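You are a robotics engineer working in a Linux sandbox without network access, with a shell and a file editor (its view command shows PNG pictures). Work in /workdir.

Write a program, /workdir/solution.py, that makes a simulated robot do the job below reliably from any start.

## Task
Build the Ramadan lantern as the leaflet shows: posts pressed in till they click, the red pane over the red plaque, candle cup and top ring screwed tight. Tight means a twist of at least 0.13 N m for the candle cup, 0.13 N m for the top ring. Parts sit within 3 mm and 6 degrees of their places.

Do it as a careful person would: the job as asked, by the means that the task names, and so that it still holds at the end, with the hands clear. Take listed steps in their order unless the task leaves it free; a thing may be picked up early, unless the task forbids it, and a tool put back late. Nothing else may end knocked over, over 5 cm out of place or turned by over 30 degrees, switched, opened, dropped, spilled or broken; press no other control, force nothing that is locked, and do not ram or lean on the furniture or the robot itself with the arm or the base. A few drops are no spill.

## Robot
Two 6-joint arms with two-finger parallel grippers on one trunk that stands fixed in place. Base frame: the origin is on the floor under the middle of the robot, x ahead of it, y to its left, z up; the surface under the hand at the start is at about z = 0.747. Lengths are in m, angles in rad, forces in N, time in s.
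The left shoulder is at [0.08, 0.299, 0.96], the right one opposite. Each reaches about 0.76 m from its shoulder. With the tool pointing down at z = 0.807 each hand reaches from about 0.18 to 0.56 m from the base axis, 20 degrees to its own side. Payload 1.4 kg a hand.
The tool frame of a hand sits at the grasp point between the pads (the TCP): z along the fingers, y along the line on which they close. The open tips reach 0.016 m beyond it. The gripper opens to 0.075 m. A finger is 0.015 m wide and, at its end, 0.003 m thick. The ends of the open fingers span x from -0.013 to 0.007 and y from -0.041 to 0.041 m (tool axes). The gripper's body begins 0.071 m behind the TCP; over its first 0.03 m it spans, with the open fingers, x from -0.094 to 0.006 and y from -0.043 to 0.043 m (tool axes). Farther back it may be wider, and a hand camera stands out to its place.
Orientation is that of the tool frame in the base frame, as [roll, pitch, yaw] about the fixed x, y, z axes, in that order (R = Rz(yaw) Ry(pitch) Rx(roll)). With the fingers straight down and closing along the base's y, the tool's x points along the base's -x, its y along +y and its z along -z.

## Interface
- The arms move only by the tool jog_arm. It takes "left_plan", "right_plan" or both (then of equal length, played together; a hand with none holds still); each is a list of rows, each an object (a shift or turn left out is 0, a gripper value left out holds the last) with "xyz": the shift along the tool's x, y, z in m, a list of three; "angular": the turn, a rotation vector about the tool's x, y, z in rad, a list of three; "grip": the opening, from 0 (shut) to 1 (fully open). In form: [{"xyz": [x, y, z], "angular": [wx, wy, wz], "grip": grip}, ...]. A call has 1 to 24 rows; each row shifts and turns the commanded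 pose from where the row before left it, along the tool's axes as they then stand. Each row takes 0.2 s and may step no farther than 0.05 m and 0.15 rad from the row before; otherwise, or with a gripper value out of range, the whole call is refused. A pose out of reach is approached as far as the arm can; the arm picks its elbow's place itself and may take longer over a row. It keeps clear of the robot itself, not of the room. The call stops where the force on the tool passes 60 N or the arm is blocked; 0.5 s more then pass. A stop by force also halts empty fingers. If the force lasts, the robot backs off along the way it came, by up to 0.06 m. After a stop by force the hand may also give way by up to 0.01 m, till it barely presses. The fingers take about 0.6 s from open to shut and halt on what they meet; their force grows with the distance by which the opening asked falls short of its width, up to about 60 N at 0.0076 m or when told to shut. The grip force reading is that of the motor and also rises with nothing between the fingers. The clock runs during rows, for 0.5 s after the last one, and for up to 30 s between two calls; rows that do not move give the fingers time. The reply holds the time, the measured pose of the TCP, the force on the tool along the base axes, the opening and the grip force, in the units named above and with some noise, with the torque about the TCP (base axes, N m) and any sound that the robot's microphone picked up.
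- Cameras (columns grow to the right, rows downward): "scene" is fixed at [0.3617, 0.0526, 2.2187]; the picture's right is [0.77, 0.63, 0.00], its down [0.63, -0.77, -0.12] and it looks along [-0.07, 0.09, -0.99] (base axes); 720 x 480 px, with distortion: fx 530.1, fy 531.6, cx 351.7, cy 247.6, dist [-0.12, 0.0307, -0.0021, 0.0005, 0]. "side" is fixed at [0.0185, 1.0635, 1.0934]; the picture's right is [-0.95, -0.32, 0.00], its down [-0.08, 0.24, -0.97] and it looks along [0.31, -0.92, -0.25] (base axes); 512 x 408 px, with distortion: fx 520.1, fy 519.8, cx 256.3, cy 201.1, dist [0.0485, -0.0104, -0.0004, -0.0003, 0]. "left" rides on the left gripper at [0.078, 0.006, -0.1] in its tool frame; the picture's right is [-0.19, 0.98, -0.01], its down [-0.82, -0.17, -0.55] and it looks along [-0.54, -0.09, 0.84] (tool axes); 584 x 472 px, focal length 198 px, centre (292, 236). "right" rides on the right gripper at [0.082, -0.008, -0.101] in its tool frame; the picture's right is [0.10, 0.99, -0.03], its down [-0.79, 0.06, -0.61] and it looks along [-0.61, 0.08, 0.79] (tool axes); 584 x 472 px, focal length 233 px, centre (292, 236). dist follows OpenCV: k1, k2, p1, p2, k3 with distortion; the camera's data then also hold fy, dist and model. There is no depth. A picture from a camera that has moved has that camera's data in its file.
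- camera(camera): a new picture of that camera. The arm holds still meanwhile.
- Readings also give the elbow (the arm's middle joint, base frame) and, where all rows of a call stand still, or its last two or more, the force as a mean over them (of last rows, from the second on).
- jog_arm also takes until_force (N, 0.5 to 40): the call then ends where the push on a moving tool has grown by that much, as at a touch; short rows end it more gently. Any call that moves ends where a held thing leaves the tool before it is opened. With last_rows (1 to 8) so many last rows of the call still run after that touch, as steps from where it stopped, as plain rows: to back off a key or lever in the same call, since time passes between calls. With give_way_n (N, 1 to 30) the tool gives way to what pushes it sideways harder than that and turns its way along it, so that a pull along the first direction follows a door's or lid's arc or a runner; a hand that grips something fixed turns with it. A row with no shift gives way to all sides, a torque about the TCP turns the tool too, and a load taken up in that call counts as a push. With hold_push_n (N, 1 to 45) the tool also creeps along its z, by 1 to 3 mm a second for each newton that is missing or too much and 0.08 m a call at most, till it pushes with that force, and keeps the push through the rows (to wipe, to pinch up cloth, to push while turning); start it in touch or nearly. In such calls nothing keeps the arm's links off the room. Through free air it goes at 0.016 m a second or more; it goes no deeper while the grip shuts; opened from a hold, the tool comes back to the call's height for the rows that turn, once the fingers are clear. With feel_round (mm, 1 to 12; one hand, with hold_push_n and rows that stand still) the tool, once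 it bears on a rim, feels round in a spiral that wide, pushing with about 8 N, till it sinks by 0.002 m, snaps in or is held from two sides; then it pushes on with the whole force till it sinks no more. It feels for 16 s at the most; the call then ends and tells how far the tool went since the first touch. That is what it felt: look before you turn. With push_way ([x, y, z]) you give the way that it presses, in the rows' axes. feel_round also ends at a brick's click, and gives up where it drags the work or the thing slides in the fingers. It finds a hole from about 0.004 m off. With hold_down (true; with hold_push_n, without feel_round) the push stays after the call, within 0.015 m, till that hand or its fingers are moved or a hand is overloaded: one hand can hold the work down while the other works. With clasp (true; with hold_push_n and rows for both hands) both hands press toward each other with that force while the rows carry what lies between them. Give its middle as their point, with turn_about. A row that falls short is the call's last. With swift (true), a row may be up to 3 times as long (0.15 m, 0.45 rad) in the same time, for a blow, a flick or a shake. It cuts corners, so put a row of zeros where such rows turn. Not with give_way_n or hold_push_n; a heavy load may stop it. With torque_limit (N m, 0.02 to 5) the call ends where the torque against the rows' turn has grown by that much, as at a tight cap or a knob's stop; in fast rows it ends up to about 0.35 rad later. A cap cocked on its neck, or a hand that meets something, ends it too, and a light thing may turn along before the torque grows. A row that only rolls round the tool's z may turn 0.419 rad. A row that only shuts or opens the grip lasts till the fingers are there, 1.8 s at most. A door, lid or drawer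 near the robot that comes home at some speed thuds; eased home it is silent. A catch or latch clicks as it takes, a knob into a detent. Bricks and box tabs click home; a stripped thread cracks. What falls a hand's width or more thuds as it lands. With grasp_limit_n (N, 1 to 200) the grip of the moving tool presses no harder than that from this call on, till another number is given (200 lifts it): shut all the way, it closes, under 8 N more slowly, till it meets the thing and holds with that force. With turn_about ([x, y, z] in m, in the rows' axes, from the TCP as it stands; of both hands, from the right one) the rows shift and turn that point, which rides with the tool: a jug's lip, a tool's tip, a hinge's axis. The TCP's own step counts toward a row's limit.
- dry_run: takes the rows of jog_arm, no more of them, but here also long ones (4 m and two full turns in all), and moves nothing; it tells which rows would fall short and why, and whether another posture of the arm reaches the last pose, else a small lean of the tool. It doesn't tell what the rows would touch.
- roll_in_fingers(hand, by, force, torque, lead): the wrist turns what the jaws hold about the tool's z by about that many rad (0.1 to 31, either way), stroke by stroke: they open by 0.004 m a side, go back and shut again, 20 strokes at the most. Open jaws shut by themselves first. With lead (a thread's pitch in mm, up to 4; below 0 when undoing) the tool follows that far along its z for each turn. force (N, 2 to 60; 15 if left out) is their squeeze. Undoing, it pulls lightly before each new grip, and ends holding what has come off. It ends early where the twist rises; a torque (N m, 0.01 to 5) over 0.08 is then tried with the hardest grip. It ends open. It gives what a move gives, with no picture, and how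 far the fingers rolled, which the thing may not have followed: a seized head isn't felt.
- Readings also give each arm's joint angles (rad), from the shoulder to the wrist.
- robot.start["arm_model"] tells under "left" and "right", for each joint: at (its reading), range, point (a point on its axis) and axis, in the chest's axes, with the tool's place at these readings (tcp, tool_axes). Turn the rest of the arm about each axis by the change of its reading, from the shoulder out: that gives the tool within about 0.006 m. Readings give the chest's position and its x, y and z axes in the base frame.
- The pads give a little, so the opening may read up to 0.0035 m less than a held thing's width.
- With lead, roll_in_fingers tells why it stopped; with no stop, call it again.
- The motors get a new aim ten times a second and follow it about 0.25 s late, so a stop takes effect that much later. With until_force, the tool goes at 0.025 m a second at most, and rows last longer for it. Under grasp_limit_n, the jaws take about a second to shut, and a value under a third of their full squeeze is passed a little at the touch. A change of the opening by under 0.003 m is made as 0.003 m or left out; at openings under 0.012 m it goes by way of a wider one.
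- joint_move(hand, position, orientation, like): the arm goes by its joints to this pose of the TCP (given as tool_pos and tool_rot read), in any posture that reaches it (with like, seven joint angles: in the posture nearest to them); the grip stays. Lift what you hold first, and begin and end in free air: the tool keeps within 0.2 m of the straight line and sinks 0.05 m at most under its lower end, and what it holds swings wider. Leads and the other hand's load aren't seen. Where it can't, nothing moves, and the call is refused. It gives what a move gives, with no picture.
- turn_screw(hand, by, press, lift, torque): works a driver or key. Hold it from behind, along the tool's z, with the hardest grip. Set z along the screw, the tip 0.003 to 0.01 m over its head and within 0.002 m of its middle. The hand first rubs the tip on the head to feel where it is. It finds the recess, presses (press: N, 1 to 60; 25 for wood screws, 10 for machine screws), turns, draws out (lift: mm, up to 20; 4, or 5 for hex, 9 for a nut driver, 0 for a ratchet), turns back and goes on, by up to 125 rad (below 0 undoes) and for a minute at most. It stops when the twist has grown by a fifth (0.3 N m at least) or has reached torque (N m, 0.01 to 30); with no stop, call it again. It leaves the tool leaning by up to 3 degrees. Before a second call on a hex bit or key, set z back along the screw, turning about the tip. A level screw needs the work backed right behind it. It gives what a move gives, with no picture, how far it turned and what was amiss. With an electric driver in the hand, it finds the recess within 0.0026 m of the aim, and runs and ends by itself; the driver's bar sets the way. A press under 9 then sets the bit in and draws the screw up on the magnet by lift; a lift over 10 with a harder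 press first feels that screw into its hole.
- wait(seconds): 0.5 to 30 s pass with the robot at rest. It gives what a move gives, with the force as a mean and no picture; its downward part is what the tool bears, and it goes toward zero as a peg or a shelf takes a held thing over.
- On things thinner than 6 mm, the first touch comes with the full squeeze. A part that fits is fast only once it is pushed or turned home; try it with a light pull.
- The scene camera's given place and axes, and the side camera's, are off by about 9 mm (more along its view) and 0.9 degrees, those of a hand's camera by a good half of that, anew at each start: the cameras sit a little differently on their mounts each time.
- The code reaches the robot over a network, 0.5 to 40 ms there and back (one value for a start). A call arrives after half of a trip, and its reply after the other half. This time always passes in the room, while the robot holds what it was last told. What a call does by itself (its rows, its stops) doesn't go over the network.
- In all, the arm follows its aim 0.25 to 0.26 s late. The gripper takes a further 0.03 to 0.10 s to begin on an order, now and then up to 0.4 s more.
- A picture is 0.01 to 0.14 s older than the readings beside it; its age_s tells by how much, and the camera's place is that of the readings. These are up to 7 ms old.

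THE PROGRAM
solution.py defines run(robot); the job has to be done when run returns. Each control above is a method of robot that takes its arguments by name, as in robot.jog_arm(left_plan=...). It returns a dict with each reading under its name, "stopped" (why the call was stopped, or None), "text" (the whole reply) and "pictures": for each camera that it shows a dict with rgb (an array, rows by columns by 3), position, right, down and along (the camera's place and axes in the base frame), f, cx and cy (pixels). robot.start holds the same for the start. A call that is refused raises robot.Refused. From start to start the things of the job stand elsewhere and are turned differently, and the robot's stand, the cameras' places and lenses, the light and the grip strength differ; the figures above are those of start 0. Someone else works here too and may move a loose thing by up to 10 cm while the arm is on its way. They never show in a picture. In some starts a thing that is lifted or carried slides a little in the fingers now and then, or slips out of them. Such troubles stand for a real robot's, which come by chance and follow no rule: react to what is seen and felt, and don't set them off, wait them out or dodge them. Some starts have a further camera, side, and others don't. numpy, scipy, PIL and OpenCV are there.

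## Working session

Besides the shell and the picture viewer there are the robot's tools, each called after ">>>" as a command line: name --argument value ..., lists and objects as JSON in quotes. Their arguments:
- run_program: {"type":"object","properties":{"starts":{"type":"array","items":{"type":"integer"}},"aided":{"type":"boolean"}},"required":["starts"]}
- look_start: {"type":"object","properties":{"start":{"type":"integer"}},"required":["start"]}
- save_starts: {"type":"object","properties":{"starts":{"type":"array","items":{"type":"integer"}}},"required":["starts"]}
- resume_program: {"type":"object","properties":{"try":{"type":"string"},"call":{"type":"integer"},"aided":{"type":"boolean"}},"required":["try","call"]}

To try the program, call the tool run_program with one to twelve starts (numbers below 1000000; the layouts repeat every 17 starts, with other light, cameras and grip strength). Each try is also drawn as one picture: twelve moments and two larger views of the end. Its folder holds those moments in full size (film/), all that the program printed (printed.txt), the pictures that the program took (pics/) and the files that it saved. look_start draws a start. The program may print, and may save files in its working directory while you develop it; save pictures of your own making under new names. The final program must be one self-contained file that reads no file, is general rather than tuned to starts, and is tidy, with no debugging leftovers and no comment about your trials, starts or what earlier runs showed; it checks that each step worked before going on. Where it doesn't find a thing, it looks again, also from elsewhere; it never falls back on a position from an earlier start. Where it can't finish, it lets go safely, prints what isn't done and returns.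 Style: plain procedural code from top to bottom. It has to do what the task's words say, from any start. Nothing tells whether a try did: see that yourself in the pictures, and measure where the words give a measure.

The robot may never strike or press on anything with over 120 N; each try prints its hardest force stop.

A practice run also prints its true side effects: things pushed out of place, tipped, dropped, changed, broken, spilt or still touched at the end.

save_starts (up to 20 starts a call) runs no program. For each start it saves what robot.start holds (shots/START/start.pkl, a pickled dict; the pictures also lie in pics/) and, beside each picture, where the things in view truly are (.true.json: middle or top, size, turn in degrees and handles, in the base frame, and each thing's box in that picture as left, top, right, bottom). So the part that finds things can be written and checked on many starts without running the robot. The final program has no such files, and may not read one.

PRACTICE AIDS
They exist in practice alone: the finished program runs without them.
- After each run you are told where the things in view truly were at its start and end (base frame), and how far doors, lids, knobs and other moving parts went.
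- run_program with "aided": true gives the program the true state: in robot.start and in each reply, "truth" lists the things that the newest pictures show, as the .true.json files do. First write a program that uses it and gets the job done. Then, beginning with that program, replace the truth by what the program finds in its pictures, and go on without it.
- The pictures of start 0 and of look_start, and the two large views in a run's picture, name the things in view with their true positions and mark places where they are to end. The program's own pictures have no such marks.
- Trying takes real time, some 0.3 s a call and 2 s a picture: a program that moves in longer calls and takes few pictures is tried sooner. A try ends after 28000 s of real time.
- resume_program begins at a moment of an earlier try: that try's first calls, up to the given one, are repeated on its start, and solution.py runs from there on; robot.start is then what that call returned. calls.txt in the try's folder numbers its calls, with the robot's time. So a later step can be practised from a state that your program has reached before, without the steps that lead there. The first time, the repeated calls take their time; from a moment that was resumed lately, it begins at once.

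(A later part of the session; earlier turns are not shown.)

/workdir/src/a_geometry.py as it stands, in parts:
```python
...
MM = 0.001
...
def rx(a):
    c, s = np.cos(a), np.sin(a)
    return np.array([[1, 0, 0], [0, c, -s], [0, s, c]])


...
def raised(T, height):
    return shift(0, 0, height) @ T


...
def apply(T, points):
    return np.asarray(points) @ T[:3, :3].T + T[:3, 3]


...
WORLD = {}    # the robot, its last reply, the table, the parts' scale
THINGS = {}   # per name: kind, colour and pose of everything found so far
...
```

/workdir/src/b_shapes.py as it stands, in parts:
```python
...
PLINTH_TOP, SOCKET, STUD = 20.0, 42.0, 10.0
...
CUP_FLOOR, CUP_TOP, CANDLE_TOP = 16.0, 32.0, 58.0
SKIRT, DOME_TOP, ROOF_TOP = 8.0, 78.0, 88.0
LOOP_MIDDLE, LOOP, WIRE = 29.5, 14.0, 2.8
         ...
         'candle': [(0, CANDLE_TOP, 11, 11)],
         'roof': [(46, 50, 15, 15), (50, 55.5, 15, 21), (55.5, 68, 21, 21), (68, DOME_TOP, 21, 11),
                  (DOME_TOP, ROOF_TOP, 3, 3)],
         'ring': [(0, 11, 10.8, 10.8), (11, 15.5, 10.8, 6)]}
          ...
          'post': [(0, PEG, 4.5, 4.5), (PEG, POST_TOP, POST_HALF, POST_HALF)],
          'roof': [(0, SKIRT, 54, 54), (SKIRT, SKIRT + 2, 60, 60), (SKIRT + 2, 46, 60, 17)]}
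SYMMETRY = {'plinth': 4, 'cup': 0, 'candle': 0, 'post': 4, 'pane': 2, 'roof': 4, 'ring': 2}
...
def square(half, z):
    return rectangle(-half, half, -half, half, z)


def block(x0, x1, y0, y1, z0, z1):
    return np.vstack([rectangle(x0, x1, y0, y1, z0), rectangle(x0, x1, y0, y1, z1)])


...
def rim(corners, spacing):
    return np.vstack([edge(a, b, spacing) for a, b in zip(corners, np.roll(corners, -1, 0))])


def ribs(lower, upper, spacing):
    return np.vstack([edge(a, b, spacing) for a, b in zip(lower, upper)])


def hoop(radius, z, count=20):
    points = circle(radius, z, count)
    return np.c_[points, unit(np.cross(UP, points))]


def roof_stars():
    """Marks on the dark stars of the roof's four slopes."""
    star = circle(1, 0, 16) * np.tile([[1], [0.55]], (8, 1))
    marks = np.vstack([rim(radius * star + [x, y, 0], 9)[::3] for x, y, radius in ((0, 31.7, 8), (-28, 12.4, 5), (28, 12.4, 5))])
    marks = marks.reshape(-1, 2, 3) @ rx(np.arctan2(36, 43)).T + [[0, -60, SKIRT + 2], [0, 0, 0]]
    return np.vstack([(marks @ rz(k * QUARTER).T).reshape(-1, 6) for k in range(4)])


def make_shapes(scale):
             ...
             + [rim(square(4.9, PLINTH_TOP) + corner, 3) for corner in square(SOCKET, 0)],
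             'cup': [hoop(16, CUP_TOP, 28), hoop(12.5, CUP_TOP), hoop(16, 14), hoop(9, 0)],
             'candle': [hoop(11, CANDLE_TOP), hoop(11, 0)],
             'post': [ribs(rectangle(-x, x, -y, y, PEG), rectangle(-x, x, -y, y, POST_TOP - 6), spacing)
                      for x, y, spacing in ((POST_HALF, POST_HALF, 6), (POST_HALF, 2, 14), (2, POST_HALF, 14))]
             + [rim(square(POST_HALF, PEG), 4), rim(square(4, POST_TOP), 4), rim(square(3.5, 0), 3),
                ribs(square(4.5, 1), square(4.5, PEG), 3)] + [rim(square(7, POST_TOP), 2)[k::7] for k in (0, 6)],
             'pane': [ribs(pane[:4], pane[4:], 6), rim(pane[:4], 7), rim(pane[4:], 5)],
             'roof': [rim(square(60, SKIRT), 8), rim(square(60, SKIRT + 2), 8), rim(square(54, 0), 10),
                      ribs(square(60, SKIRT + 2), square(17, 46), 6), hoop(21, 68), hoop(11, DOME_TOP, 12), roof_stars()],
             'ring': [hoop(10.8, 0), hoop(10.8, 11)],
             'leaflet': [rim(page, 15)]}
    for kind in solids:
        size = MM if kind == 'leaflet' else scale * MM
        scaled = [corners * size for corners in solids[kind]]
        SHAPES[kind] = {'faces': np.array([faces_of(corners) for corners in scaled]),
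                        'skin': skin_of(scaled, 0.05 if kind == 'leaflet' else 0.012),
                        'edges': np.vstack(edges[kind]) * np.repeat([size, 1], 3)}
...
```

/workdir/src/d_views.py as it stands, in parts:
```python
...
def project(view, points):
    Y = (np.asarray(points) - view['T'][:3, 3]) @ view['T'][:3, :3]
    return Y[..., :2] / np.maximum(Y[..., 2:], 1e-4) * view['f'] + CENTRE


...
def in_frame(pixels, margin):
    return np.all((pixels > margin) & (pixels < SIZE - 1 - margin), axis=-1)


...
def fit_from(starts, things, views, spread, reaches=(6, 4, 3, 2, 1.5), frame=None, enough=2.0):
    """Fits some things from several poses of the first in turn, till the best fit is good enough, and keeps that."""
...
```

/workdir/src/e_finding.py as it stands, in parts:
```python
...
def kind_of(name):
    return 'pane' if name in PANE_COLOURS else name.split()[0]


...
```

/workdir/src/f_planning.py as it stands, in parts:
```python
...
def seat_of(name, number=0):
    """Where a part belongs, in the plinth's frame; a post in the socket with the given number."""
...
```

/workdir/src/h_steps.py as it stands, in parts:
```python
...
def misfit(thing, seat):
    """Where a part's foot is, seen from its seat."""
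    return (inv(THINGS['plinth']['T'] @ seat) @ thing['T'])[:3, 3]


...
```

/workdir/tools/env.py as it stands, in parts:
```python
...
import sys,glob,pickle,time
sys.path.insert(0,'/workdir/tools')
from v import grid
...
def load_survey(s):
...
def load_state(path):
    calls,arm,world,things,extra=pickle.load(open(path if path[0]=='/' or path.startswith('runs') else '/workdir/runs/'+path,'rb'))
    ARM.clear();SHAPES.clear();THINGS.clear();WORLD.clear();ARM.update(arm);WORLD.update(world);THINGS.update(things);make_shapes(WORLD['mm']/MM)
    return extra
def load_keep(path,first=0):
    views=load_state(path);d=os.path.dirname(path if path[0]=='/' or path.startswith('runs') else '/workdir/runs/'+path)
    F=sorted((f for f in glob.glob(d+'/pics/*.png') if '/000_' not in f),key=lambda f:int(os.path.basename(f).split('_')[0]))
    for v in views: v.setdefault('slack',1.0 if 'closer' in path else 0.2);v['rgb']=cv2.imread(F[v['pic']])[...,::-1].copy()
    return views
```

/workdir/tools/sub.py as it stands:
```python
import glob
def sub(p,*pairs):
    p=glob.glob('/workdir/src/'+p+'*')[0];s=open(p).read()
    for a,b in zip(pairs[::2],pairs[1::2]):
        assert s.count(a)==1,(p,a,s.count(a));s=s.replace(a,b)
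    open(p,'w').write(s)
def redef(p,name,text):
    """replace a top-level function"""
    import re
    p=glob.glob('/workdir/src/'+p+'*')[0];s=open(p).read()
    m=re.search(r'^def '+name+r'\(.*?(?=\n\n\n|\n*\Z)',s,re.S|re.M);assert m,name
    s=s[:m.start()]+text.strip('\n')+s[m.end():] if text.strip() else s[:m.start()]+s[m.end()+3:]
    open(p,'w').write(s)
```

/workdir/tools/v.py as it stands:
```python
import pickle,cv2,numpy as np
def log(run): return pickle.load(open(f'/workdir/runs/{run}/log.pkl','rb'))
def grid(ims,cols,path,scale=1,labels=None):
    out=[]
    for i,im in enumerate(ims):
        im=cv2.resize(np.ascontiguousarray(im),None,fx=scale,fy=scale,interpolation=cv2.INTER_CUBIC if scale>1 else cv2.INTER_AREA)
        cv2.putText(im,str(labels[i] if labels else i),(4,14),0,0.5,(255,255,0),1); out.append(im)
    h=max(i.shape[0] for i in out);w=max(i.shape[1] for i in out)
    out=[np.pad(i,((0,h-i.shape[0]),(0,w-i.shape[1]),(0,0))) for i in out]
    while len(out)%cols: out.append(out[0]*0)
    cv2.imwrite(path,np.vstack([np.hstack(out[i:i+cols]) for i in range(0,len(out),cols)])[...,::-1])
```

View /workdir/view/a.png

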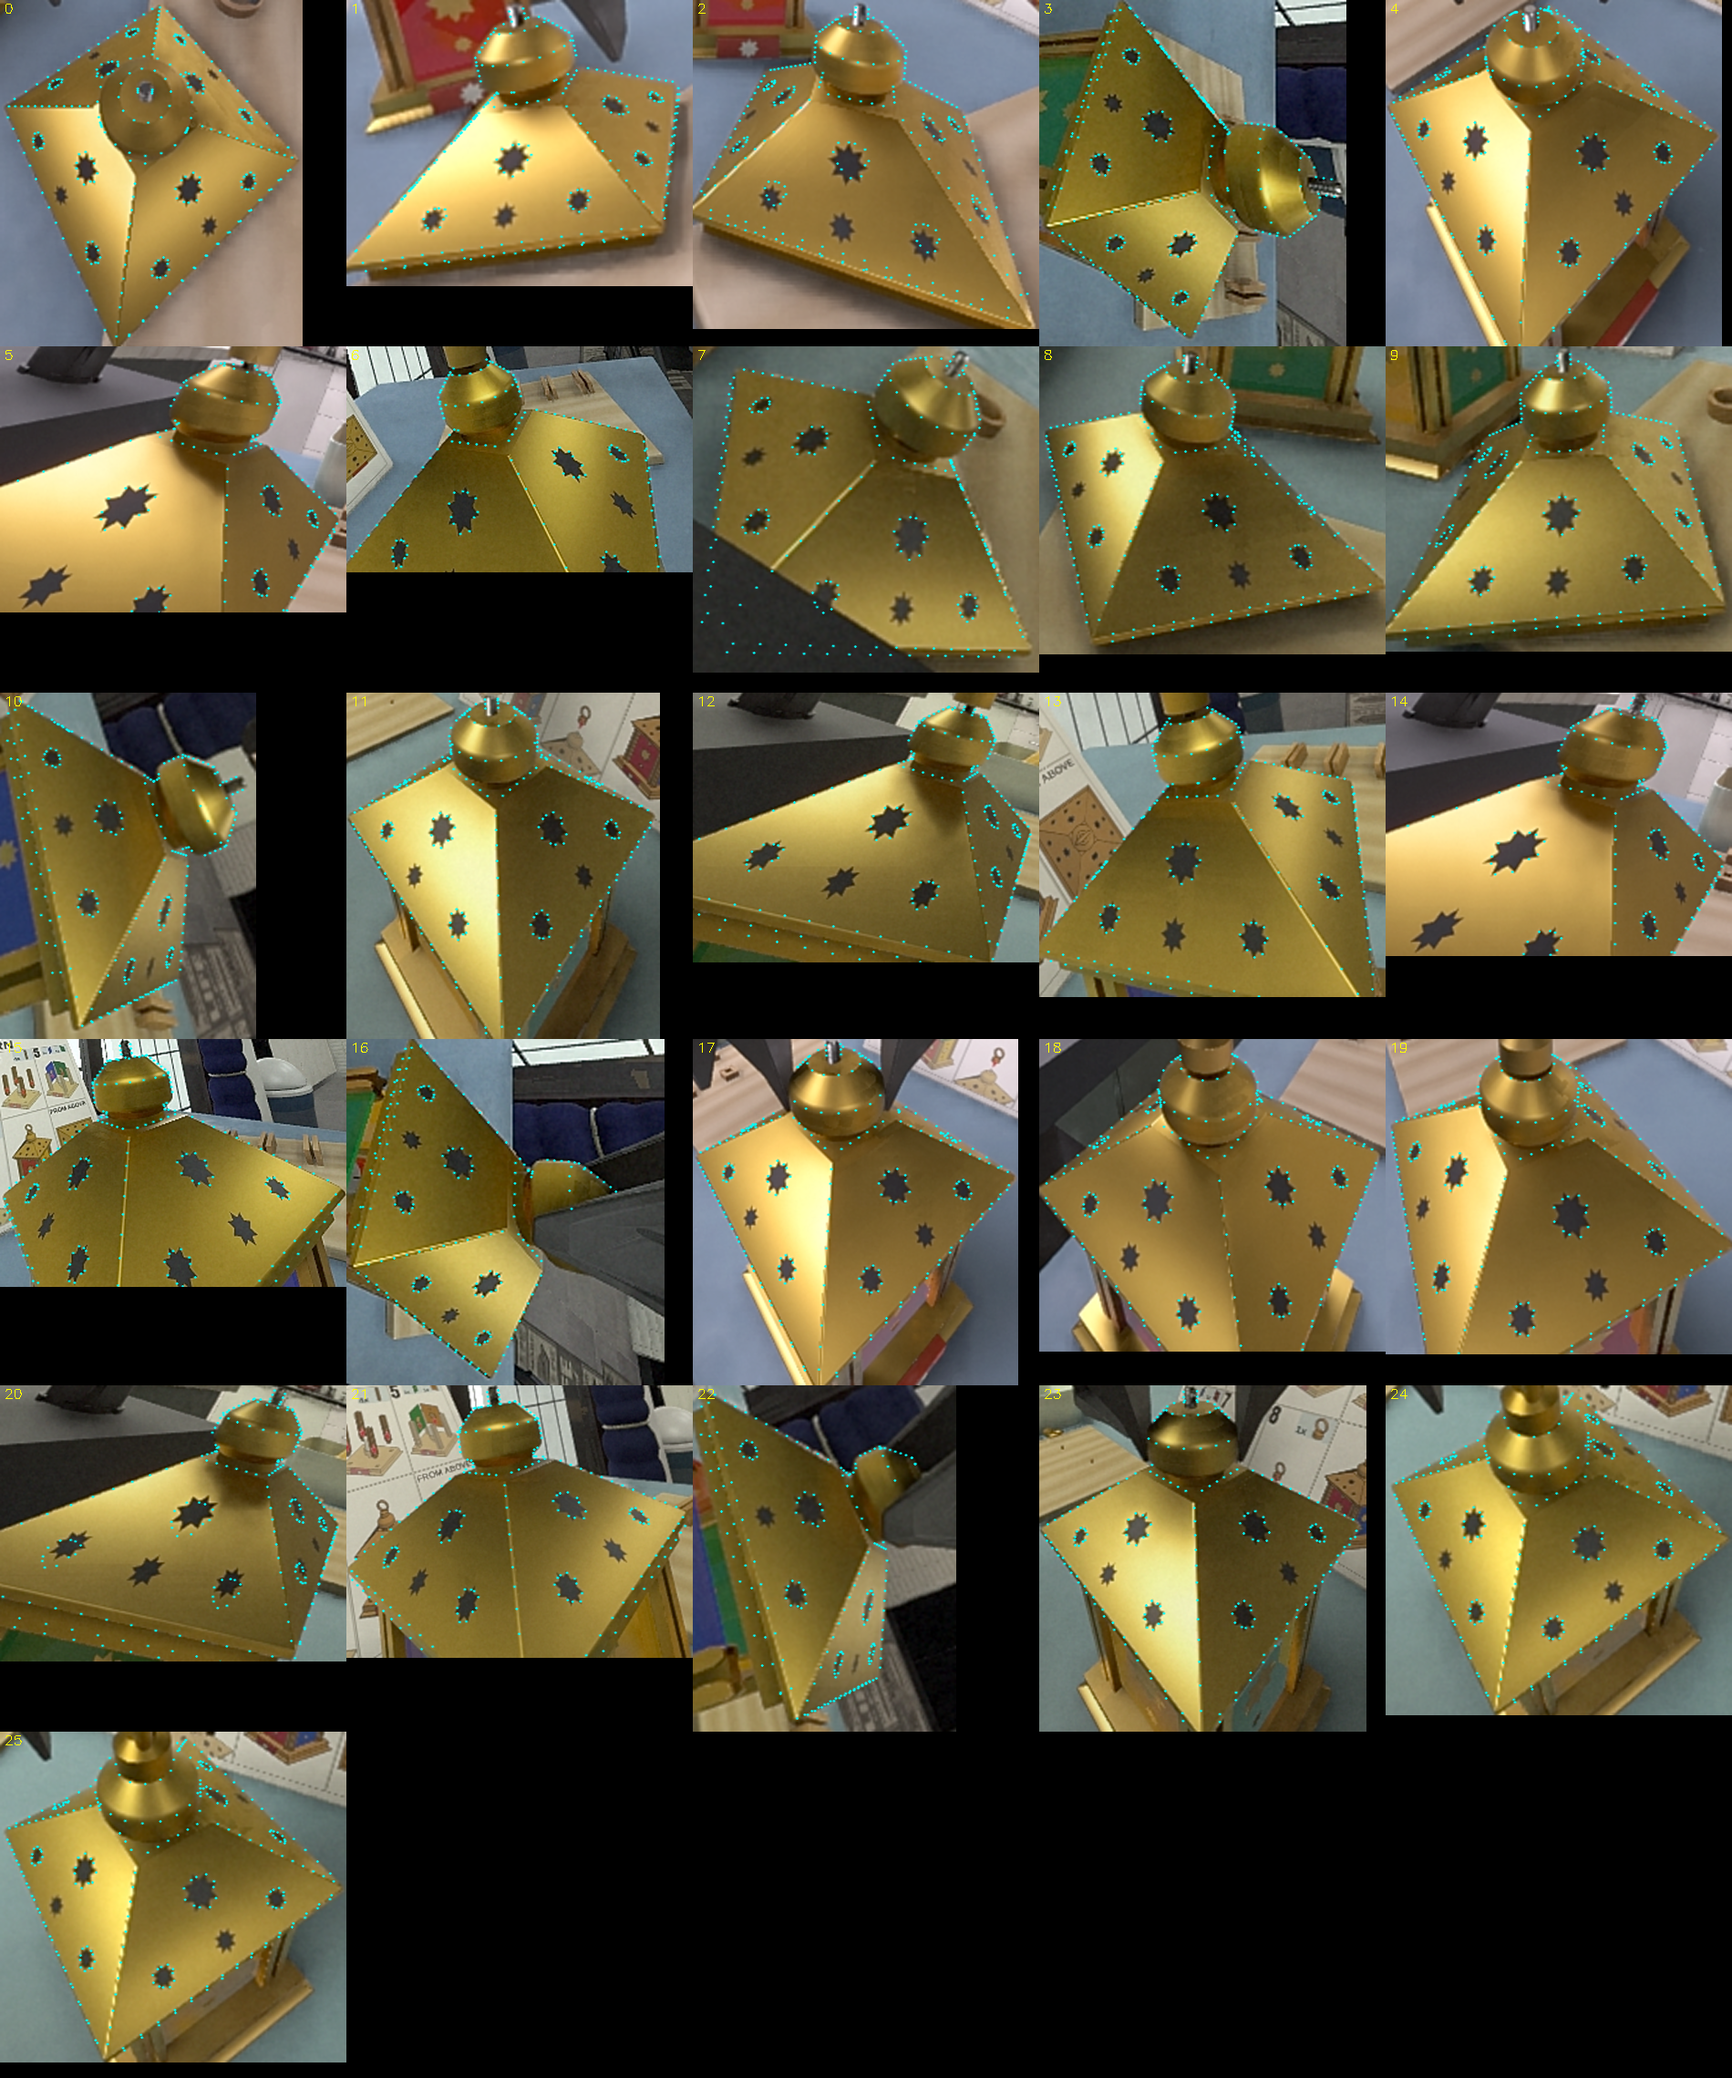

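```bash
cd /workdir && python3 - <<'EOF'
import sys;sys.path.insert(0,'/workdir/tools')
from sub import *
sub('b_',"SKIRT, DOME_TOP, ROOF_TOP = 8.0, 78.0, 88.0","SKIRT, EAVE, RIDGE, DOME_TOP = 8.0, 11.5, 47.0, 77.5",
"""[(46, 50, 15, 15), (50, 55.5, 15, 21), (55.5, 68, 21, 21), (68, DOME_TOP, 21, 11),
                  (DOME_TOP, ROOF_TOP, 3, 3)],""","""[(RIDGE, 52, 15.7, 15.7), (52, 54.5, 15.7, 21.2), (54.5, 67, 21.2, 21.2), (67, DOME_TOP, 21.2, 11.2),
                  (DOME_TOP, DOME_TOP + STUD, 3, 3)],""",
"[(0, SKIRT, 54, 54), (SKIRT, SKIRT + 2, 60, 60), (SKIRT + 2, 46, 60, 17)]","[(0, SKIRT, 53, 53), (SKIRT, EAVE, 60, 60), (EAVE, RIDGE, 60, 17)]",
"[[1], [0.55]]","[[1], [0.575]]",
"""[::3] for x, y, radius in ((0, 31.7, 8), (-28, 12.4, 5), (28, 12.4, 5))])""","""[::3]
                       for x, y, radius in ((0, 31.7, 8.5), (-28.2, 12.4, 5.3), (28.2, 12.4, 5.3))])""",
"rx(np.arctan2(36, 43)).T + [[0, -60, SKIRT + 2], [0, 0, 0]]","rx(np.arctan2(RIDGE - EAVE, 43)).T + [[0, -60, EAVE], [0, 0, 0]]",
"""rim(square(60, SKIRT), 8), rim(square(60, SKIRT + 2), 8), rim(square(54, 0), 10),
                      ribs(square(60, SKIRT + 2), square(17, 46), 6), hoop(21, 68), hoop(11, DOME_TOP, 12), roof_stars()],""",
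"""rim(square(60, SKIRT), 8), rim(square(60, EAVE), 8), rim(square(53, 0), 10), roof_stars(),
                      ribs(square(60, EAVE), square(17, RIDGE), 6), hoop(21.2, 67), hoop(11.2, DOME_TOP, 12)],""")
EOF
cat > /tmp/a.py <<'EOF'
exec(open('/workdir/tools/env.py').read())
for f in sorted(glob.glob('runs/029*/keep_*seatedroof.pkl')):
    views=load_keep(f);th=THINGS['roof'];S=THINGS['plinth']['T']@seat_of('roof')
    s=fit_from([raised(S,z*MM) for z in (-2,0,2,4)],[th],views,(2,2,4,2,2,2));print(s,misfit(th,seat_of('roof'))/WORLD['mm'])
views,th=load_survey(3);print({k:v[0]['size'] for k,v in th.items()})
EOF
python3 /tmp/a.py; grep -h seated runs/029*/log.txt
```

```text
0.8050661997852868 [0.14 0.43 0.66]
0.7300491567379922 [-0.22 -0.22  0.27]
#172 seated cup 0.746 [0.11 0.25 3.88] [ 0.15  0.49 -0.  ]
#352 seated candle 0.792 [-0.43  0.19  0.95] [ 0.06  0.05 -0.25]
#398 seated post 2 0.834 [-0.03  0.03  0.76] [0.   0.31 0.37]
#451 seated post 4 0.827 [-0.07  0.24  0.47] [ 0.23  0.12 -0.06]
#496 seated post 1 0.862 [-0.34  0.57  0.14] [0.06 0.22 0.49]
#543 seated post 3 0.86 [-0.7  -0.16  0.69] [-0.16  0.02  0.47]
#591 seated green 0.809 [ 0.02 -0.54 -1.01] [-0.14 -0.01 -0.13]
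#635 seated blue 0.814 [ 0.3   0.24 -1.01] [ 0.07 -0.3  -0.35]
#677 seated yellow 0.86 [ 0.12  0.34 -0.24] [-0.08 -0.12 -0.06]
#725 seated red 0.8 [ 0.07  0.85 -0.2 ] [ 0.34 -1.25  0.03]
#761 seated roof 0.651 [0.38 0.53 0.67] [-0.37 -0.37 -0.06]
#826 seated ring 0.583 [ 0.25 -0.53  3.15] [-2.52  2.85  3.09]
#128 seated cup 0.713 [-0.31 -0.16  4.12] [-0.25  0.3   0.58]
#344 seated candle 0.771 [-0.77 -0.51  1.52] [-0.62  0.22 -0.28]
#391 seated post 3 0.857 [-0.41 -0.15  0.96] [0.3  0.15 0.06]
#489 seated post 4 0.853 [-0.06 -0.11  0.94] [-0.01 -0.18  0.29]
#543 seated post 1 0.809 [-0.99  0.59  0.42] [0.28 0.48 0.09]
#588 seated post 2 0.805 [0.06 0.35 0.15] [ 0.17  0.13 -0.15]
#635 seated yellow 0.846 [ 0.27 -1.03 -1.12] [-0.4   0.38 -0.25]
#686 seated green 0.824 [-0.1   0.57 -0.32] [0.41 0.11 0.14]
#736 seated blue 0.809 [ 0.05 -0.33 -0.99] [-0.09 -0.06  0.22]
#790 seated red 0.654 [1.23 1.3  1.68] [ 0.91 -0.19  0.56]
#847 seated roof 0.683 [0.35 0.01 0.74] [0.3  0.12 0.03]
#920 seated ring 0.491 [0.41 2.21 3.34] [-1.82  3.49  1.17]Traceback (most recent call last):
  File "/tmp/a.py", line 5, in <module>
    views,th=load_survey(3);print({k:v[0]['size'] for k,v in th.items()})
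                                     ~~~~^^^^^^^^
KeyError: 'size'
```

```bash
cd /workdir && cat > /tmp/a.py <<'EOF'
exec(open('/workdir/tools/env.py').read())
ims=[]
for d,ks in (('runs/029_start19',('0769_closerring','0733_closerroof')),('runs/029_start34',('0854_closerring','0797_closerroof'))):
    load_state(d+'/state_survey.pkl');T0={n:t['T'] for n,t in THINGS.items()}
    for k in ks:
        views=load_keep(f'{d}/keep_{k}.pkl');mm=WORLD['mm']
        for v in views[:2]:
            im=cv2.resize(v['rgb'],None,fx=1.5,fy=1.5,interpolation=cv2.INTER_CUBIC)
            for n,T in T0.items():
                B={'post':block(-10,10,-10,10,0,10),'pane':block(-28,28,-8,8,0,20)}.get(kind_of(n))
                if B is not None:
                    P=apply(T,B*mm)
                    if in_frame(project(v,P),-30).all():
                        uv=((project(v,P)+0.5)*1.5).astype(np.int32);cv2.polylines(im,[uv[:4],uv[4:]],True,(0,255,255),1)
            ims.append(im[::-1,::-1][100:])
grid(ims[:6],2,'view/a.png')
EOF
python3 /tmp/a.py
```

```text
(no output)
```

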